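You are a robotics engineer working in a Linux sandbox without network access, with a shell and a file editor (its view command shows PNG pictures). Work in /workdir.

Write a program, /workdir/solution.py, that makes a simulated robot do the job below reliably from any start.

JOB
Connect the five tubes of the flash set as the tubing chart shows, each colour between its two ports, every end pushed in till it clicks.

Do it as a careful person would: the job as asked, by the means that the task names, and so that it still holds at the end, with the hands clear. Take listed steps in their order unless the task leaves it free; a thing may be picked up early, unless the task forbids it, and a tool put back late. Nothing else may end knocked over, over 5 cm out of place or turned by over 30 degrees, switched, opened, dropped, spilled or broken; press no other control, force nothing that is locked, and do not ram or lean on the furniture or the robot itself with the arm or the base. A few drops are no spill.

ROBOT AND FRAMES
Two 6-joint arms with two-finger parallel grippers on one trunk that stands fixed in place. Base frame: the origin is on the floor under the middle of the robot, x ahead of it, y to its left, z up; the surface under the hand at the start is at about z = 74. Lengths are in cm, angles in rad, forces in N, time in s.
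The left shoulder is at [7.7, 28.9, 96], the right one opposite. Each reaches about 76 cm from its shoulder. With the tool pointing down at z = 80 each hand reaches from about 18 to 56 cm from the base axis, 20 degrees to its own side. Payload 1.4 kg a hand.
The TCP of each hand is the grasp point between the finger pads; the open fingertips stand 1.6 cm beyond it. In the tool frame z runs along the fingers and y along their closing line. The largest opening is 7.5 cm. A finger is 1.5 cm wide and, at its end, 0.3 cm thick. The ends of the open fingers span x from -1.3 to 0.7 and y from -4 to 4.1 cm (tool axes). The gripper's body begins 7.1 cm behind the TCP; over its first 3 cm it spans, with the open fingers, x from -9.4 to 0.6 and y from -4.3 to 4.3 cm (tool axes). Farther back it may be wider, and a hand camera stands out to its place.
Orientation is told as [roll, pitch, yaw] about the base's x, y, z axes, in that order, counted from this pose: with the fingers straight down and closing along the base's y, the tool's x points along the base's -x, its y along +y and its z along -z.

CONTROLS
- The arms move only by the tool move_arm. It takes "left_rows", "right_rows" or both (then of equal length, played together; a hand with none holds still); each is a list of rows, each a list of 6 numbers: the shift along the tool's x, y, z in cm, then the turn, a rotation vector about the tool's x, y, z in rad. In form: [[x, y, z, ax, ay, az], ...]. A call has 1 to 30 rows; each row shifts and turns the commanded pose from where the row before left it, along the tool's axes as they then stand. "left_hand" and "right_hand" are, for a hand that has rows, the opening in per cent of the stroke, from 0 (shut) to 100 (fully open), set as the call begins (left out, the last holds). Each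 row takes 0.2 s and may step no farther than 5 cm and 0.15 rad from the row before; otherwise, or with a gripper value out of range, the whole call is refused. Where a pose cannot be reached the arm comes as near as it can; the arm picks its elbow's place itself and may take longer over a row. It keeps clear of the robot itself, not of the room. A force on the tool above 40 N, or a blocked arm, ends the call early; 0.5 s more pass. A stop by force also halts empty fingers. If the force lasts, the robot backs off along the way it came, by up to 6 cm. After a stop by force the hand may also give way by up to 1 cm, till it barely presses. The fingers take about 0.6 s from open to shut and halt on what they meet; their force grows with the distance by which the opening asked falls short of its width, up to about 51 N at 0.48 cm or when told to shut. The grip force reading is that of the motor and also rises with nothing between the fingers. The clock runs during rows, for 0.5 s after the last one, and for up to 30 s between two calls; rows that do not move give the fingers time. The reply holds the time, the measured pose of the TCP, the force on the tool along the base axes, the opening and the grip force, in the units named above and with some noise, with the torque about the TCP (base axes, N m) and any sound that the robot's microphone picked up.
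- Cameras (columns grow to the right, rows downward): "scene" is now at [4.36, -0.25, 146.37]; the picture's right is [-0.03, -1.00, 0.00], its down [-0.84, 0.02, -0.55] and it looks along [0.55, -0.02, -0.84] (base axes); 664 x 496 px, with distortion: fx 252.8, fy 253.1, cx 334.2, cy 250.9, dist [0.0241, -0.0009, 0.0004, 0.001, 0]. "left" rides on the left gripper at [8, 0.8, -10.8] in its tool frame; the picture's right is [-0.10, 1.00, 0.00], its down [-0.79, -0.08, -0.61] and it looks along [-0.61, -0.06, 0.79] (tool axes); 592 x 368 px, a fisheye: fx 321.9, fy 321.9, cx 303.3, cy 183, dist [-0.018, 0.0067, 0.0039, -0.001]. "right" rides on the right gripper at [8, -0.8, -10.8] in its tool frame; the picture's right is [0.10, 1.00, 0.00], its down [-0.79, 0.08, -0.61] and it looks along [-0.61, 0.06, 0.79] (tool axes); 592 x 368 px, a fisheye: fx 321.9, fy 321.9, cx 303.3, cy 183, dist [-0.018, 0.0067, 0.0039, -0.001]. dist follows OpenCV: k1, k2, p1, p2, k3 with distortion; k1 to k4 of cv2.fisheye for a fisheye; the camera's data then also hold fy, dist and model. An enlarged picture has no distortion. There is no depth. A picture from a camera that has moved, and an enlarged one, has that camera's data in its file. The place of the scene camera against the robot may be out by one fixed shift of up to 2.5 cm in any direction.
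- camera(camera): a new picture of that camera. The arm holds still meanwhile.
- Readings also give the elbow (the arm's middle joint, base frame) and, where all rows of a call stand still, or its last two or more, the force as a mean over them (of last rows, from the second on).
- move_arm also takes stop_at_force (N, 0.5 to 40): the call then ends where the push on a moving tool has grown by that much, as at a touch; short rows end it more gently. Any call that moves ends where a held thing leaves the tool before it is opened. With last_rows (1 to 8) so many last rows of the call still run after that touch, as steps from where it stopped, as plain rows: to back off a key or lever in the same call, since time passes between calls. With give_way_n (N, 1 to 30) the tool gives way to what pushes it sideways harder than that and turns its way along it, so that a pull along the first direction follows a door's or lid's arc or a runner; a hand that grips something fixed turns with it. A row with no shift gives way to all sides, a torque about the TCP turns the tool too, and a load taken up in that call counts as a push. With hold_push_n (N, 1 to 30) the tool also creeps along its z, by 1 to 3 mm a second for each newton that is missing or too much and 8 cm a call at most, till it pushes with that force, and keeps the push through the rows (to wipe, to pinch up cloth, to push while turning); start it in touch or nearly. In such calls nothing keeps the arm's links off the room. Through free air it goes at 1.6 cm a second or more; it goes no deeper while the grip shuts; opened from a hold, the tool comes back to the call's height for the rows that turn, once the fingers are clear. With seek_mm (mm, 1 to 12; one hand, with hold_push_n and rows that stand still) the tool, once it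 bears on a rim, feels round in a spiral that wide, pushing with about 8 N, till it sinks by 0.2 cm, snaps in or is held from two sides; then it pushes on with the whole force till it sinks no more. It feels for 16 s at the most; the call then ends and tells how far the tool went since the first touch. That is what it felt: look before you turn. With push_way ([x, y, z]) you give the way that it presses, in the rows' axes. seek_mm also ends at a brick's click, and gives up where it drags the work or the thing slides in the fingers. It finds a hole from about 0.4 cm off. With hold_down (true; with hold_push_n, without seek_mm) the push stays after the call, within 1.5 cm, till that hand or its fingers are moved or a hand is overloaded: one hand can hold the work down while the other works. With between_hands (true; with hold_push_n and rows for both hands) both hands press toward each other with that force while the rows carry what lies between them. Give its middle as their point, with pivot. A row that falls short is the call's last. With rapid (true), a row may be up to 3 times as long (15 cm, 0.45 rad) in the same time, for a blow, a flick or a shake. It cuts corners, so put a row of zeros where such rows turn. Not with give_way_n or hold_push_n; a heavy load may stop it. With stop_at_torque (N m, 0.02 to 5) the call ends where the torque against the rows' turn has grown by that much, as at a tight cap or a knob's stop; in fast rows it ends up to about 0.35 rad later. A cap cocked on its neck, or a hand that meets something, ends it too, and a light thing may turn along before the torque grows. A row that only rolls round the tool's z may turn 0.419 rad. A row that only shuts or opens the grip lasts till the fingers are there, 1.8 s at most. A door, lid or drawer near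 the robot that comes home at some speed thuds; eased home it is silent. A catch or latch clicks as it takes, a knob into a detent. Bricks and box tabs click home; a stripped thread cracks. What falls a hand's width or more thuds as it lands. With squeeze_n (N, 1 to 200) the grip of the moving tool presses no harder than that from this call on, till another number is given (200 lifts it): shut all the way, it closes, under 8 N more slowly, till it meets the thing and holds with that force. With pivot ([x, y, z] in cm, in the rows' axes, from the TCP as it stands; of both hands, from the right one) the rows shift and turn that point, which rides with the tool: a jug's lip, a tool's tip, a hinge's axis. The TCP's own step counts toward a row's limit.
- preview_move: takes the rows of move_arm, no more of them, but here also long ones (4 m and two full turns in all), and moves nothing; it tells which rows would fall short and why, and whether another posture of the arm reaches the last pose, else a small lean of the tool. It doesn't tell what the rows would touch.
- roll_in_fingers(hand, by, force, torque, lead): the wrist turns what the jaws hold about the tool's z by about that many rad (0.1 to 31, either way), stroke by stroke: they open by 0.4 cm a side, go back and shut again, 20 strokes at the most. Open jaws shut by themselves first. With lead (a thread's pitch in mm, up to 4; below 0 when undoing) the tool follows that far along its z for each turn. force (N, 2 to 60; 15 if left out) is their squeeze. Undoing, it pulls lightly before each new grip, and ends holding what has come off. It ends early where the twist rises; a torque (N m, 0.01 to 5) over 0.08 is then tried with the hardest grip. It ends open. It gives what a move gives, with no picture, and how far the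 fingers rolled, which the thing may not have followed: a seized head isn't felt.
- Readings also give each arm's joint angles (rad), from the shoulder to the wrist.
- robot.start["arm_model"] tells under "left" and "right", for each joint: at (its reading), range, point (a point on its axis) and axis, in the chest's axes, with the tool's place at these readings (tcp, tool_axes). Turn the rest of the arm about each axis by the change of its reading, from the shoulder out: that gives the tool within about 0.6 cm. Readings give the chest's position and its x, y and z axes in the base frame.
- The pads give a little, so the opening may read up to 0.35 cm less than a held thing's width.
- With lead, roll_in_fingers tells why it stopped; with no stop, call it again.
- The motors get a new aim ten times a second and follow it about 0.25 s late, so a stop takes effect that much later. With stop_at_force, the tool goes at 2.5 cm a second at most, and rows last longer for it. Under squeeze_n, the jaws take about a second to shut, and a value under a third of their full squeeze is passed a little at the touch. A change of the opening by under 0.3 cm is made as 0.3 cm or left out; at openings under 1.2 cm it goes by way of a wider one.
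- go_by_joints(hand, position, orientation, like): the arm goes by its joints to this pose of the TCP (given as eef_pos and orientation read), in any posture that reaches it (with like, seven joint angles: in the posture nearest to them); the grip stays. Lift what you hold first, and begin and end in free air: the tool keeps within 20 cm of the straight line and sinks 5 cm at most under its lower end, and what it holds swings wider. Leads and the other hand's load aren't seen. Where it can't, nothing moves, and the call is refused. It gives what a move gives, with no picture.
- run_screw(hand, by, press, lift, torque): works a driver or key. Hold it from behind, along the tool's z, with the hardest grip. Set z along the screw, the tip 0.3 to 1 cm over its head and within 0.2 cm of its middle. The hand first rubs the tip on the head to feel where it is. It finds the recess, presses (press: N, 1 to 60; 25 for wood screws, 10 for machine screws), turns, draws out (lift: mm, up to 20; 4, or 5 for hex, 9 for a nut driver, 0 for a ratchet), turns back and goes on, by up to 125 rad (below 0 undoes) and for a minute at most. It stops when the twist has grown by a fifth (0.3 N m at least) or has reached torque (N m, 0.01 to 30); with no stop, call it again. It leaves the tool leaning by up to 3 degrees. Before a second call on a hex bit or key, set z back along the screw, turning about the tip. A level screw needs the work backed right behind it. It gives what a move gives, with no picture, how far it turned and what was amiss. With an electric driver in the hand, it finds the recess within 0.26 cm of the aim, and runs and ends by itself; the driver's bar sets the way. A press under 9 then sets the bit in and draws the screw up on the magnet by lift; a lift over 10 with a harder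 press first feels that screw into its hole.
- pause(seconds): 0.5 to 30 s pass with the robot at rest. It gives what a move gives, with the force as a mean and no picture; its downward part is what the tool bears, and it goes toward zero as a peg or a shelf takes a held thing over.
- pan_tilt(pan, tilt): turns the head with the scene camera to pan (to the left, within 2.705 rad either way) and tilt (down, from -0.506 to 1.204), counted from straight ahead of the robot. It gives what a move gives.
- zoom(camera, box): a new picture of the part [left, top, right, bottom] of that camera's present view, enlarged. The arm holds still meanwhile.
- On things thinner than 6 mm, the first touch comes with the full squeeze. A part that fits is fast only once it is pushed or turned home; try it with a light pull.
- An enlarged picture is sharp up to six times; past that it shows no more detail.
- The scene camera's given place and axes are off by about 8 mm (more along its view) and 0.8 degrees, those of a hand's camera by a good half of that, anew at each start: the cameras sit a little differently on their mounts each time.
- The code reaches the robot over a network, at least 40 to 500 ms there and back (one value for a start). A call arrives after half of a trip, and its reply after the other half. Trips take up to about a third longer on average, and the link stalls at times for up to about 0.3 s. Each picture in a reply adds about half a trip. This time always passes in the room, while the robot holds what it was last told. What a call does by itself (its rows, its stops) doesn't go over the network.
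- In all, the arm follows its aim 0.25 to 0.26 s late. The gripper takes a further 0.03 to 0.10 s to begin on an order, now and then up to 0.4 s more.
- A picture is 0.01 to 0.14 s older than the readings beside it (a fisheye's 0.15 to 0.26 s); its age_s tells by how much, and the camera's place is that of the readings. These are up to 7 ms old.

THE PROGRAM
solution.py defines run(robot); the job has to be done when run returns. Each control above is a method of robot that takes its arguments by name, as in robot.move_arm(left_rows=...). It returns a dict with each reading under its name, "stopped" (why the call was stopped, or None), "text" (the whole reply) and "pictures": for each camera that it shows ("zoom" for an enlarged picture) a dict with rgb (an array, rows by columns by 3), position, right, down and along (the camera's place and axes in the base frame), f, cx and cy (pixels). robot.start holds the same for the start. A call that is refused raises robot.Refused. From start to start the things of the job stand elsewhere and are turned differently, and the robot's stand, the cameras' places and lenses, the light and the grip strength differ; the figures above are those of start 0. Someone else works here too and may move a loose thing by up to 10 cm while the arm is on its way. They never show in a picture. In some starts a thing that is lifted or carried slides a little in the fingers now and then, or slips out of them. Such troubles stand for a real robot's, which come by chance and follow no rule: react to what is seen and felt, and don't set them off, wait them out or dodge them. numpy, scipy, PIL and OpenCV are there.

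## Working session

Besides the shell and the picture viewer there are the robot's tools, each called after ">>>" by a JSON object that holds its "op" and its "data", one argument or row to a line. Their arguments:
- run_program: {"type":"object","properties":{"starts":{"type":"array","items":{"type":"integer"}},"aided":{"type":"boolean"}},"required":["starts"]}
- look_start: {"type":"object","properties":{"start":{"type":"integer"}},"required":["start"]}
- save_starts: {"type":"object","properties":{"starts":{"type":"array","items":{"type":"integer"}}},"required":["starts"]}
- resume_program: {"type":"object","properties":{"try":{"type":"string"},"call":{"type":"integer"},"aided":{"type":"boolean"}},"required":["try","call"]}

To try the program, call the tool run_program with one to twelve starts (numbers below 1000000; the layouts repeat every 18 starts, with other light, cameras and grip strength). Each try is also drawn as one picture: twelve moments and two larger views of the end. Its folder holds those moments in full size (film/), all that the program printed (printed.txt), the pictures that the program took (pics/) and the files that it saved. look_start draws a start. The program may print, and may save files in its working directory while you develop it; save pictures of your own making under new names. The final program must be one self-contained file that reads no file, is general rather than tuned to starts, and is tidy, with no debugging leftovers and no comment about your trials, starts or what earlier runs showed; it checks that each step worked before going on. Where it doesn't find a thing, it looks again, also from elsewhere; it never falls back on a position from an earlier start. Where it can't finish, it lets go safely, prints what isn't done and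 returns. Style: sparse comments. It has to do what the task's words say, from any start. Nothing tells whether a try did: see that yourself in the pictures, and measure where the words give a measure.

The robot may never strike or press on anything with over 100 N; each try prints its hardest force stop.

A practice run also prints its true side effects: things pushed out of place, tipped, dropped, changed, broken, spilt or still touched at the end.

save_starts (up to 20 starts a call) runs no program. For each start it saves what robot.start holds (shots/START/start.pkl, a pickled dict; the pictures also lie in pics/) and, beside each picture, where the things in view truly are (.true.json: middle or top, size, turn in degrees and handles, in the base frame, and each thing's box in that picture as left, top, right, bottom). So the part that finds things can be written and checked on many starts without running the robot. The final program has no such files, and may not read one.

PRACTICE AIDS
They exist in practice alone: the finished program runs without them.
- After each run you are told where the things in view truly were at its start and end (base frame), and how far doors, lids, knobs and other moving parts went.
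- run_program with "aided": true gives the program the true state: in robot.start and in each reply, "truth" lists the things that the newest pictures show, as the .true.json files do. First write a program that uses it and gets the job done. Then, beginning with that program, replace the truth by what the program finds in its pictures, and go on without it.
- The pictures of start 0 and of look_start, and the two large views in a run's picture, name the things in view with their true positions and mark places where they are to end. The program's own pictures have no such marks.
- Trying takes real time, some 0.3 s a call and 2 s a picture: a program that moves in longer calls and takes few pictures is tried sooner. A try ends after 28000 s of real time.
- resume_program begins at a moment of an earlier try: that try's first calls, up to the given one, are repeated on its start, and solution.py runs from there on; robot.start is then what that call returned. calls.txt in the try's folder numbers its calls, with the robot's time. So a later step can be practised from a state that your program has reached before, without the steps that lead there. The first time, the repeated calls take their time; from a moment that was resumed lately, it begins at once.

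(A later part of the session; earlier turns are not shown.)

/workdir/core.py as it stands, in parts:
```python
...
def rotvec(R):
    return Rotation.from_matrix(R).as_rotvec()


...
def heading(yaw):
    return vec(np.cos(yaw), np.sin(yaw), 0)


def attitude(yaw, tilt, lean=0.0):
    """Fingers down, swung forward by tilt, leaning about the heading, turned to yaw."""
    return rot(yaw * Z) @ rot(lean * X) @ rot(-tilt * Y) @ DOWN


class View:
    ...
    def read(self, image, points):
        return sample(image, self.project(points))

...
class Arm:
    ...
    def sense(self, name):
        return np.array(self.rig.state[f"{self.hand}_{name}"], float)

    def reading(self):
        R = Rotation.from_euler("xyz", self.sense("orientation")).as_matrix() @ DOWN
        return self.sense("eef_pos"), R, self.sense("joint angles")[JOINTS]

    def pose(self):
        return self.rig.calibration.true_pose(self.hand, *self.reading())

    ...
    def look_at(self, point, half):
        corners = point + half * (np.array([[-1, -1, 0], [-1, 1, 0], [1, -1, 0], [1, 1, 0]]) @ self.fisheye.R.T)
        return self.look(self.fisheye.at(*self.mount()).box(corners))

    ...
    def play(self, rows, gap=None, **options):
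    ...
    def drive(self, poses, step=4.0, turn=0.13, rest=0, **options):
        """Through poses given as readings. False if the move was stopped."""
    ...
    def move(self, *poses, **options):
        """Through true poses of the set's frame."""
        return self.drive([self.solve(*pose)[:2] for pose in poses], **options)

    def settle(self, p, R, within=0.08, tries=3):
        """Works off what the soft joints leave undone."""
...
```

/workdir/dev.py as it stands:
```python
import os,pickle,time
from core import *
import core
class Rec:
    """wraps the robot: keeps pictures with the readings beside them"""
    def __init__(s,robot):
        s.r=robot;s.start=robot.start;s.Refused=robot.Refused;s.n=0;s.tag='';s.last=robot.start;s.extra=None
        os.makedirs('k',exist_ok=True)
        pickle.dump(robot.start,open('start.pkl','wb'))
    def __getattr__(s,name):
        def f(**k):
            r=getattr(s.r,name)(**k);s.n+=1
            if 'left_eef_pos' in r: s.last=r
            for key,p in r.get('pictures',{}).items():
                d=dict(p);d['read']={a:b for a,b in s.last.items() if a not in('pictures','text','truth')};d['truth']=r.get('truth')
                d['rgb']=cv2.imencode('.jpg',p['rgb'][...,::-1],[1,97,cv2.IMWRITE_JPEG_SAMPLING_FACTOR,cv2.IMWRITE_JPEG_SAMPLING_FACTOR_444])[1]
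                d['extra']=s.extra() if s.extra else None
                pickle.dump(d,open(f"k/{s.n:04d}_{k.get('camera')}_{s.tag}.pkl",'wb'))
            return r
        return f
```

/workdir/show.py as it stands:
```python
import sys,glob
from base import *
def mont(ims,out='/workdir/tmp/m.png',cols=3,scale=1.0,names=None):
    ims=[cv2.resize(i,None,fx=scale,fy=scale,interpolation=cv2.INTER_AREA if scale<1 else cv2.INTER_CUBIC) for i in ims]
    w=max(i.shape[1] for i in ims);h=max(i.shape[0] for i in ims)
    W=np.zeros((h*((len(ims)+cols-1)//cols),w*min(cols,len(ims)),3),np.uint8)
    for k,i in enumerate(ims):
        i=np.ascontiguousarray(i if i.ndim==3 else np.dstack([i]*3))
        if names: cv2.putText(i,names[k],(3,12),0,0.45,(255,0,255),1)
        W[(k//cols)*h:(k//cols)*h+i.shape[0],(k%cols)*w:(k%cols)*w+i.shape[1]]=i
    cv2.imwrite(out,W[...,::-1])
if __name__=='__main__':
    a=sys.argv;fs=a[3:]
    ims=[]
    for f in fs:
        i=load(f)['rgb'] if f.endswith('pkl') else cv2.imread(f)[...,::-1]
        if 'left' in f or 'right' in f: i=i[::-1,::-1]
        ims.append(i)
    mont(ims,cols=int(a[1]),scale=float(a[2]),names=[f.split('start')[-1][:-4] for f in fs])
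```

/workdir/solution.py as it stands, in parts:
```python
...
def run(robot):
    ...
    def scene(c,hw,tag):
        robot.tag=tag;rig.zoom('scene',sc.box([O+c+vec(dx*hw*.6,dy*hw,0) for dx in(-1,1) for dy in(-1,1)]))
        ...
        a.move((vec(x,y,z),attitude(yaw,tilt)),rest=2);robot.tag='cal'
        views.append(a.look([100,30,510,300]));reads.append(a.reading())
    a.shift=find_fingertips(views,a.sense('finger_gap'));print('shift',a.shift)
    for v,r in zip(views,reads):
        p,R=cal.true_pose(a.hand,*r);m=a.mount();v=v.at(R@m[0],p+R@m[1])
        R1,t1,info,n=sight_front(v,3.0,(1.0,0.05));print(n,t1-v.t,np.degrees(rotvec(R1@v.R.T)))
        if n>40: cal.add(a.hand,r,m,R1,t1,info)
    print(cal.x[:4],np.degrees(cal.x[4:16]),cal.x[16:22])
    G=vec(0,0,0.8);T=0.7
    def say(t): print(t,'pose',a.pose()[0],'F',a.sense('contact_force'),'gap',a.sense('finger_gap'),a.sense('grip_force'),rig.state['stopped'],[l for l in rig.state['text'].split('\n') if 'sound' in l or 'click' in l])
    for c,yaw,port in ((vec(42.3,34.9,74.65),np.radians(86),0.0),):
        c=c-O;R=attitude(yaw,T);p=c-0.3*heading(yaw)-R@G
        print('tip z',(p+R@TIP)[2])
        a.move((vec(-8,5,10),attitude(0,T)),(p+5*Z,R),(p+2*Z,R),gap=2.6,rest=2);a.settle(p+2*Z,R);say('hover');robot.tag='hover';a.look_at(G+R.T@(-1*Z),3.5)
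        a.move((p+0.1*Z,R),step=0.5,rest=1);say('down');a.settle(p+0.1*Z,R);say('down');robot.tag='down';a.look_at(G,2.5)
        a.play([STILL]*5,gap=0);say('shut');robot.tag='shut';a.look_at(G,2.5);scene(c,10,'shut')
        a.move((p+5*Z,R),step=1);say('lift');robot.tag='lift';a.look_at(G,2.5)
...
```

View /workdir/tmp/m.png

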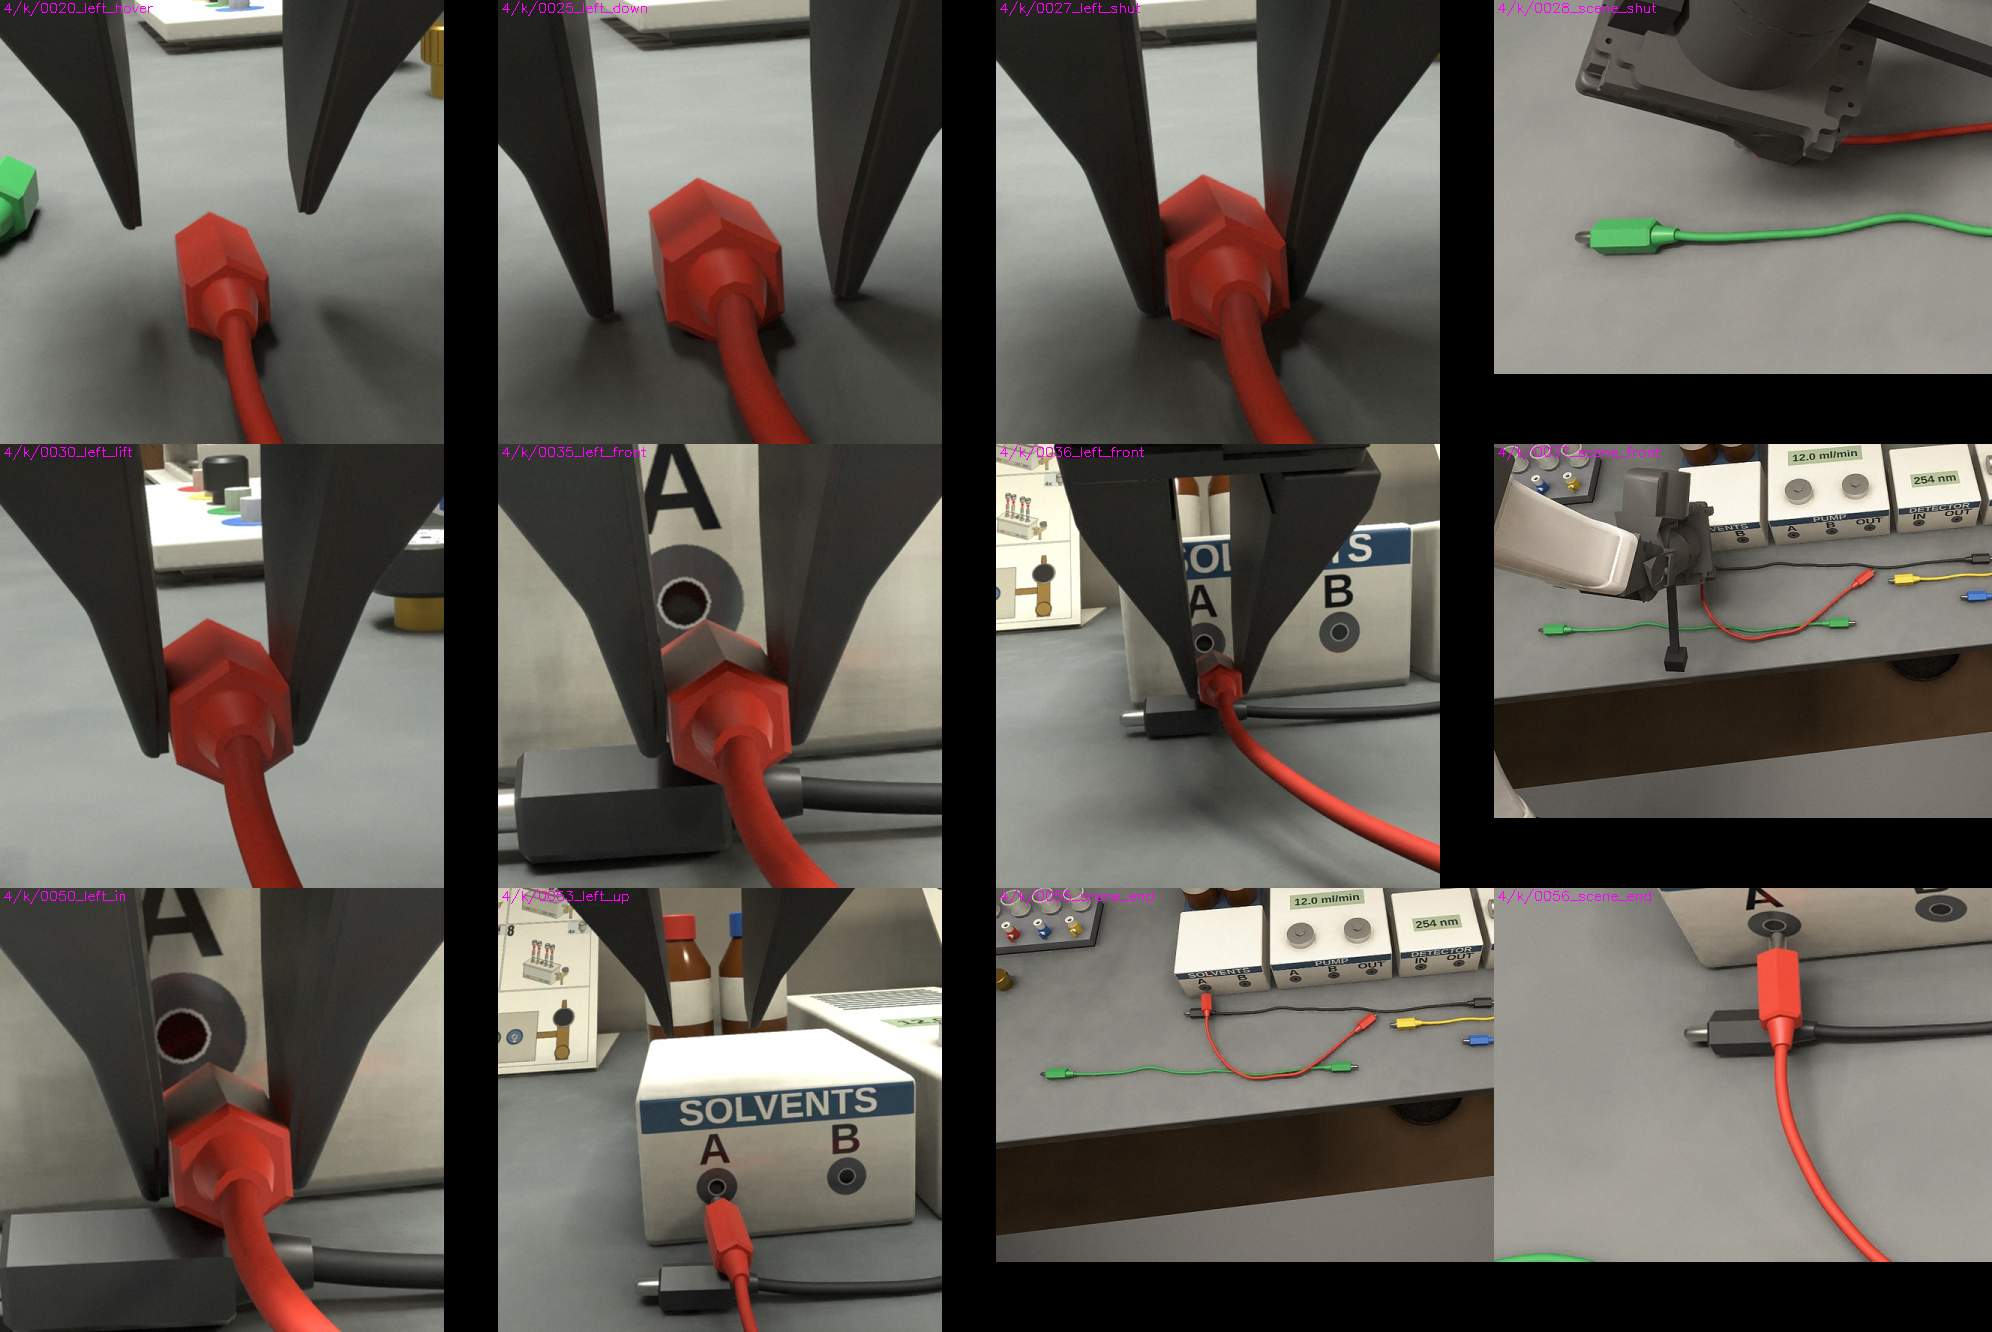

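```bash
cd /workdir; python3 - <<'EOF'
s=open('solution.py').read()
i=s.index("    G=vec(0,0,0.8)")
s=s[:i]+'''    T=0.7;G=TIP+attitude(0,T).T@vec(0,0,0.55);print('G',G)
    def say(t): print(t,'pose',a.pose()[0]+a.pose()[1]@G,np.degrees(rotvec(a.pose()[1]@attitude(0,T).T)),'F',a.sense('contact_force'),a.sense('torque'),'gap',a.sense('finger_gap'),a.sense('grip_force'),'q',a.reading()[2].round(3).tolist(),rig.state['stopped'],[(k,v) for k,v in rig.state.items() if k not in KN])
    KN=set(rig.state)|{'left_mean force','right_mean force'}
    for c,yaw,port in ((vec(42.3,34.9,74.65),np.radians(86),0.0),):
        c=c-O;R=attitude(yaw,T);p=c-0.1*heading(yaw)-R@G
        a.move((vec(-8,5,10),attitude(0,T)),(p+5*Z,R),(p+2*Z,R),gap=2.6,rest=2);a.settle(p+2*Z,R);say('hover')
        a.move((p,R),step=0.5,rest=1);say('down');a.settle(p,R);say('down');robot.tag='down';a.look_at(G,2.5)
        a.play([STILL]*5,gap=0);say('shut')
        a.move((p+5*Z,R),step=1);say('lift')
        R=attitude(0,T);p=vec(-1.5-0.9-1.0,port,PORT_Z)-R@G
        a.move((p+vec(-3,0,3),R),(p,R),step=1.5,turn=0.1,rest=2);say('front');a.settle(p,R);say('front');robot.tag='front';a.look_at(G,2.5)
        base=a.aim
        def off(d): a.drive([(base[0]+d,base[1])],step=0.5,rest=2)
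        for i in range(14):
            off(vec(0.75+0.25*i,0,0));say(f'push {0.75+0.25*i}')
            if abs(a.sense('contact_force')[0])>25: break
        robot.tag='in';a.look_at(G,2.5)
        for d in np.arange(2.5,-1.6,-0.4): off(vec(d,0,0));say(f'pull {d:.1f}')
        robot.tag='out';a.look_at(G,2.5)
        for dy,dz in((0,0),(0.3,0),(0,0.35),(0,-0.35)):
            a.move((p+vec(0.4,dy,dz),R),step=0.5,rest=1);a.settle(p+vec(0.4,dy,dz),R);say(f'pre {dy} {dz}')
            r=a.play([STILL]*3,hold_push_n=20,seek_mm=5,push_way=(a.pose()[1].T@X).tolist());say('seek');print([l for l in r['text'].split('\\n') if not l.startswith(('left_','right_','chest','head'))])
            a.aim=a.reading()[:2];a.play([STILL]*3);say('rest');robot.tag='seek';a.look_at(G,2.5)
            if dz>=0:
                a.drive([(a.aim[0]-3.5*X,a.aim[1])],step=0.3,rest=2);say('back');a.aim=a.reading()[:2]
        a.play([STILL]*4,gap=2.6);say('open');a.move((p+vec(0,0,8),R),step=1.5);say('up');robot.tag='up';a.look_at(G+R.T@(-4*Z),7)
        a.drive([(vec(20,a.side*50,101),attitude(a.side*.5,0))]);scene(vec(-2,0,0),8,'end')
'''
open('solution.py','w').write(s)
EOF
```

```text
(no output)
```

>>> {"op": "run_program", "data": {
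  "starts": [4],
  "aided": true
}}

```text
start 4: the program ran to its end; ended at 197 s after 91 calls; force stops 0; side effects: none; picture: runs/007_start4/film.png
truly, at the start (base frame, cm): red tube middle [41.5, 18.9, 74.3]; red tube end middle [42.3, 34.9, 74.6], turned 176.0 degrees; red tube end middle [40.7, 2.9, 74.6], turned 177.0 degrees; blue tube middle [35.6, -31.5, 74.3]; blue tube end middle [36.8, -15.6, 74.6], turned 176.0 degrees; blue tube end middle [34.5, -47.5, 74.6], turned 176.0 degrees; yellow tube middle [39.7, -25.7, 74.3]; yellow tube end middle [40.5, -6.0, 74.6], turned 178.0 degrees; yellow tube end middle [39.0, -45.4, 74.6], turned 178.0 degrees; green tube middle [36.6, 22.3, 74.3]; green tube end middle [38.3, 41.1, 74.6], turned 175.0 degrees; green tube end middle [35.0, 3.4, 74.6], turned 174.0 degrees; black tube middle [44.1, 2.7, 74.3]; black tube end middle [45.6, 22.9, 74.6], turned 176.0 degrees; black tube end middle [42.6, -17.4, 74.6], turned 175.0 degrees
truly, at the end (base frame, cm): red tube middle [37.5, 12.9, 74.8]; red tube end middle [46.3, 21.8, 76.0], turned 86.0 degrees; red tube end middle [41.3, -0.6, 74.7], turned 37.0 degrees; blue tube middle [35.6, -31.5, 74.3]; blue tube end middle [36.8, -15.6, 74.6], turned 176.0 degrees; blue tube end middle [34.5, -47.5, 74.6], turned 176.0 degrees; yellow tube middle [39.7, -25.7, 74.3]; yellow tube end middle [40.5, -6.0, 74.6], turned 178.0 degrees; yellow tube end middle [39.0, -45.4, 74.6], turned 178.0 degrees; green tube middle [36.6, 22.3, 74.3]; green tube end middle [38.3, 41.1, 74.6], turned 171.0 degrees; green tube end middle [35.0, 3.4, 74.6], turned 143.0 degrees; black tube middle [44.1, 3.0, 74.3]; black tube end middle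 [45.7, 23.2, 74.6], turned 121.0 degrees; black tube end middle [42.6, -17.2, 74.6], turned 164.0 degrees; mug middle [49.0, -70.0, 77.7], turned -50.0 degrees
 -0.01] gap 1.18 49.8 q [0.265, 0.438, 2.33, -0.374, 1.74, 0.175] None []
seek pose [-1.85  0.24  2.39] [ 0.78  8.51 -0.17] F [-1.3 -1.6  4.3] [ 0.04 -0.07  0.01] gap 1.18 49.5 q [0.239, 0.511, 2.128, -0.065, 1.705, 0.166] stopped in row 3 (left hand): it sank and bears again, or is held from two sides; the commanded pose is now the measured one [('the left tool went since the first touch', [0.44, 0.33, 0.06]), ('stopped in row 3 (left hand)', 'it sank and bears again, or is held from two sides; the commanded pose is now the measured one')]
['time_s: 164.9', "left joints allow a turn about the tool's z of: [2.269, -1.92]", 'the left tool went since the first touch: [0.44, 0.33, 0.06]', 'stopped in row 3 (left hand): it sank and bears again, or is held from two sides; the commanded pose is now the measured one']
rest pose [-1.85  0.25  2.38] [ 0.78  8.4  -0.17] F [-1.3 -1.2  3.9] [ 0.03 -0.03  0.  ] gap 1.18 50.0 q [0.239, 0.511, 2.128, -0.068, 1.705, 0.164] None []
back pose [-5.04  0.34  2.33] [ 1.04  8.07 -0.29] F [ 1.8  0.7 -0.6] [ 0.02  0.04 -0.01] gap 1.18 49.5 q [0.26, 0.429, 2.279, -0.14, 1.719, 0.18] None []
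pre 0 -0.35 pose [-2.97  0.    1.99] [-0.03 -0.02  0.04] F [-0.5 -0.8 -0.4] [0.01 0.02 0.07] gap 1.18 49.3 q [0.265, 0.466, 2.342, -0.38, 1.742, 0.178] None []
seek pose [-2.18  0.3   2.5 ] [ 2.21 11.4  -0.18] F [-3.2 -1.3  3.4] [-0.1   0.09 -0.07] gap 1.18 50.6 q [0.244, 0.524, 2.075, 0.031, 1.716, 0.162] stopped in row 3 (left hand): it sank and bears again, or is held from two sides; the commanded pose is now the measured one [('the left tool went since the first touch', [0.13, 0.01, 0.53]), ('stopped in row 3 (left hand)', 'it sank and bears again, or is held from two sides; the commanded pose is now the measured one')]
['time_s: 186.6', "left joints allow a turn about the tool's z of: [2.269, -1.92]", 'the left tool went since the first touch: [0.13, 0.01, 0.53]', 'stopped in row 3 (left hand): it sank and bears again, or is held from two sides; the commanded pose is now the measured one']
rest pose [-2.1   0.24  2.53] [ 2.15 11.23 -0.27] F [-0.9 -0.1  2.5] [0.01 0.01 0.02] gap 1.18 50.6 q [0.244, 0.524, 2.075, 0.026, 1.716, 0.162] None []
open pose [-1.91  0.29  2.54] [ 2.38 10.71 -0.39] F [-3.3 -0.5  3.3] [ 0.   -0.13  0.02] gap 2.59 0.1 q [0.244, 0.524, 2.077, 0.016, 1.719, 0.157] None []
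up pose [-2.88  0.04 10.45] [ 0.21 -1.67  0.  ] F [2.  0.  0.3] [ 0.05  0.03 -0.02] gap 2.59 0.0 q [0.271, 0.192, 2.278, -0.07, 1.752, 0.171] None []
```

```bash
cd /workdir; sed -n '9,200p' runs/007_start4/printed.txt | grep -v time_s | sed 's/; the commanded pose.*//; s/ q \[.*\] None/ /' | cut -c1-250; python3 show.py 5 0.62 $(ls runs/007_start4/k/*.pkl | grep -v -e cal -e 'scene_\.')
```

```text
G [0.25 0.   1.18]
hover pose [-6.12 13.01  2.65] [ 0.12  0.03 86.02] F [-1.1  0.5  0.5] [ 0.01 -0.02  0.01] gap 2.59 0.1  []
down pose [-6.32 13.17  0.67] [ 0.2   0.02 86.28] F [-0.9  0.1  0.7] [-0.02  0.01  0.01] gap 2.59 0.1  []
down pose [-6.22 13.09  0.66] [ 0.05 -0.03 85.95] F [ 1.  -0.2 -0.7] [ 0.01 -0.02 -0.02] gap 2.59 0.0  []
shut pose [-6.25 13.06  0.68] [-0.2   0.17 86.03] F [ 1.6 -0.3  0.3] [0.03 0.   0.02] gap 1.34 50.4  []
lift pose [-6.16 13.03  5.43] [-0.14  0.23 86.11] F [-0.3  0.  -2.1] [-0.01 -0.03  0.02] gap 1.34 50.3  []
front pose [-3.64  0.12  2.39] [-0.01  0.37  0.1 ] F [ 0.1 -0.5  0. ] [0.02 0.02 0.02] gap 1.34 50.4  []
front pose [-3.44  0.05  2.38] [-0.02 -0.03  0.16] F [ 1.4 -0.3 -0.8] [ 0.02  0.04 -0.03] gap 1.34 50.3  []
push 0.75 pose [-2.65  0.02  2.4 ] [-0.12 -0.25  0.31] F [-0.9  0.1  0.2] [ 0.   -0.08  0.02] gap 1.34 50.0  []
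push 1.0 pose [-2.41  0.02  2.4 ] [-0.12 -0.3   0.25] F [-1.4  1.3  0.7] [0.   0.   0.04] gap 1.34 50.1  []
push 1.25 pose [-2.26  0.07  2.35] [ 0.04 -0.02  0.12] F [-2.2  0.2  0.9] [0.   0.   0.01] gap 1.34 50.1  []
push 1.5 pose [-2.23  0.11  2.34] [0.05 0.33 0.06] F [-5.5 -0.1  3.3] [ 0.   -0.09  0.04] gap 1.34 50.3  []
push 1.75 pose [-2.23  0.14  2.32] [ 0.11  0.89 -0.01] F [-7.3  0.7  7.4] [-0.02 -0.16  0.01] gap 1.34 50.0  []
push 2.0 pose [-2.22  0.18  2.25] [ 0.21  1.52 -0.05] F [-9.   1.   8.6] [ 0.01 -0.17  0.04] gap 1.34 49.8  []
push 2.25 pose [-2.18  0.22  2.07] [ 0.23  2.03 -0.1 ] F [-10.4  -0.3   9.1] [ 0.05 -0.19  0.05] gap 1.34 49.8  []
push 2.5 pose [-2.16  0.2   1.94] [ 0.43  2.77 -0.18] F [-11.3  -0.1  11.5] [-0.01 -0.13  0.05] gap 1.34 49.7  []
push 2.75 pose [-2.14  0.22  1.92] [ 0.49  3.22 -0.26] F [-13.5   0.4  12.6] [ 0.03 -0.07  0.01] gap 1.34 49.8  []
push 3.0 pose [-2.14  0.23  1.86] [ 0.6   3.73 -0.19] F [-15.8   0.7  17.1] [ 0.   -0.09  0.08] gap 1.34 50.3  []
push 3.25 pose [-2.12  0.26  1.81] [ 0.52  4.25 -0.49] F [-17.2   0.8  21.6] [ 0.01 -0.06  0.03] gap 1.34 50.4  []
push 3.5 pose [-2.11  0.26  1.82] [ 0.64  4.76 -0.47] F [-19.2   1.3  23.1] [ 0.01 -0.08  0.07] gap 1.34 49.6  []
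push 3.75 pose [-2.05  0.24  1.72] [ 0.66  5.33 -0.58] F [-20.1   0.7  24.8] [0.03 0.01 0.03] gap 1.34 49.6  []
push 4.0 pose [-2.02  0.27  1.64] [ 0.45  5.8  -0.64] F [-18.8   0.5  23.8] [-0.04  0.02  0.04] gap 1.31 50.5  []
pull 2.5 pose [-1.95  0.22  1.86] [-0.18  2.4  -0.59] F [-3.4 -0.3  4.2] [ 0.    0.14 -0.01] gap 1.31 50.4  []
pull 2.1 pose [-2.04  0.09  1.92] [-0.15  1.77 -0.51] F [ 1.1 -1.2 -2.4] [-0.03  0.1  -0.04] gap 1.31 50.5  []
pull 1.7 pose [-2.17  0.1   2.13] [-0.12  1.08 -0.42] F [ 1.2  0.  -1.8] [ 0.03 -0.08 -0.03] gap 1.18 49.7  []
pull 1.3 pose [-2.25  0.14  2.34] [-0.06  0.28 -0.35] F [ 1.5 -0.4 -0.7] [-0.03  0.05  0.  ] gap 1.18 50.5  []
pull 0.9 pose [-2.57  0.17  2.35] [-0.06  0.16 -0.41] F [ 1.3 -0.2 -0.3] [ 0.   -0.01  0.  ] gap 1.18 49.9  []
pull 0.5 pose [-3.07  0.24  2.33] [ 0.03  0.27 -0.34] F [ 1.4  0.  -1.4] [-0.01  0.04  0.  ] gap 1.18 50.3  []
pull 0.1 pose [-3.37  0.16  2.37] [ 0.04  0.15 -0.4 ] F [ 1.3  0.  -0.9] [ 0.    0.06 -0.03] gap 1.18 49.8  []
pull -0.3 pose [-3.81  0.13  2.4 ] [ 0.05  0.14 -0.4 ] F [ 1.   0.6 -1.3] [ 0.03  0.04 -0.02] gap 1.18 49.6  []
pull -0.7 pose [-4.26  0.15  2.28] [ 0.06  0.14 -0.4 ] F [ 2.3 -0.3  0.3] [-0.01  0.   -0.01] gap 1.18 49.9  []
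pull -1.1 pose [-4.67  0.16  2.36] [ 0.06  0.14 -0.4 ] F [ 2.   0.1 -1.4] [ 0.01  0.04 -0.03] gap 1.18 49.7  []
pull -1.5 pose [-5.05  0.19  2.38] [ 0.06  0.13 -0.4 ] F [ 1.   0.7 -0.4] [-0.01  0.02 -0.03] gap 1.18 50.4  []
pre 0 0 pose [-3.02 -0.02  2.36] [-0.04  0.04 -0.13] F [ 0.3 -0.3 -0.9] [ 0.03 -0.01 -0.03] gap 1.18 50.4  []
seek pose [-1.36  0.3   2.65] [-2.53  6.1  -0.1 ] F [ -4.5  -1.8 -15.4] [ 0.02  0.27 -0.01] gap 1.18 49.8  [('the left tool went since the first touch', [0.38, 0.06, 0.27])]
rest pose [-1.35  0.29  2.65] [-2.63  6.1  -0.17] F [ -4.3  -2.4 -14.3] [-0.02  0.23 -0.05] gap 1.18 50.2  []
back pose [-1.98  0.34  3.62] [-2.6  -0.49  0.5 ] F [-2.4  0.6 -1.9] [ 0.    0.15 -0.01] gap 1.18 50.3  []
pre 0.3 0 pose [-2.96  0.28  2.31] [-0.18 -0.01  0.05] F [ 0.7 -1.2  2. ] [0.01 0.05 0.02] gap 1.18 50.5  []
seek pose [-1.32  0.23  2.67] [-0.53  7.65  0.5 ] F [-11.7   1.1  -4.9] [-0.03  0.1   0.03] gap 1.18 49.9  [('the left tool went since the first touch', [0.49, 0.0, 0.35])]
rest pose [-1.32  0.23  2.67] [-0.53  7.65  0.5 ] F [-11.4   0.2  -4.2] [-0.04  0.08  0.01] gap 1.18 49.6  []
back pose [-1.9   0.17  3.09] [-0.54  0.97  0.53] F [-5.3 -0.5 -2.2] [ 0.01  0.13 -0.04] gap 1.18 50.1  []
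pre 0 0.35 pose [-2.2  -0.23  3.17] [-0.47 -1.72 -0.2 ] F [0.6 0.1 1.1] [ 0.02  0.02 -0.01] gap 1.18 49.8  []
seek pose [-1.85  0.24  2.39] [ 0.78  8.51 -0.17] F [-1.3 -1.6  4.3] [ 0.04 -0.07  0.01] gap 1.18 49.5 q [0.239, 0.511, 2.128, -0.065, 1.705, 0.166] stopped in row 3 (left hand): it sank and bears again, or is held from two sides
rest pose [-1.85  0.25  2.38] [ 0.78  8.4  -0.17] F [-1.3 -1.2  3.9] [ 0.03 -0.03  0.  ] gap 1.18 50.0  []
back pose [-5.04  0.34  2.33] [ 1.04  8.07 -0.29] F [ 1.8  0.7 -0.6] [ 0.02  0.04 -0.01] gap 1.18 49.5  []
pre 0 -0.35 pose [-2.97  0.    1.99] [-0.03 -0.02  0.04] F [-0.5 -0.8 -0.4] [0.01 0.02 0.07] gap 1.18 49.3  []
seek pose [-2.18  0.3   2.5 ] [ 2.21 11.4  -0.18] F [-3.2 -1.3  3.4] [-0.1   0.09 -0.07] gap 1.18 50.6 q [0.244, 0.524, 2.075, 0.031, 1.716, 0.162] stopped in row 3 (left hand): it sank and bears again, or is held from two sides
rest pose [-2.1   0.24  2.53] [ 2.15 11.23 -0.27] F [-0.9 -0.1  2.5] [0.01 0.01 0.02] gap 1.18 50.6  []
open pose [-1.91  0.29  2.54] [ 2.38 10.71 -0.39] F [-3.3 -0.5  3.3] [ 0.   -0.13  0.02] gap 2.59 0.1  []
up pose [-2.88  0.04 10.45] [ 0.21 -1.67  0.  ] F [2.  0.  0.3] [ 0.05  0.03 -0.02] gap 2.59 0.0  []
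```

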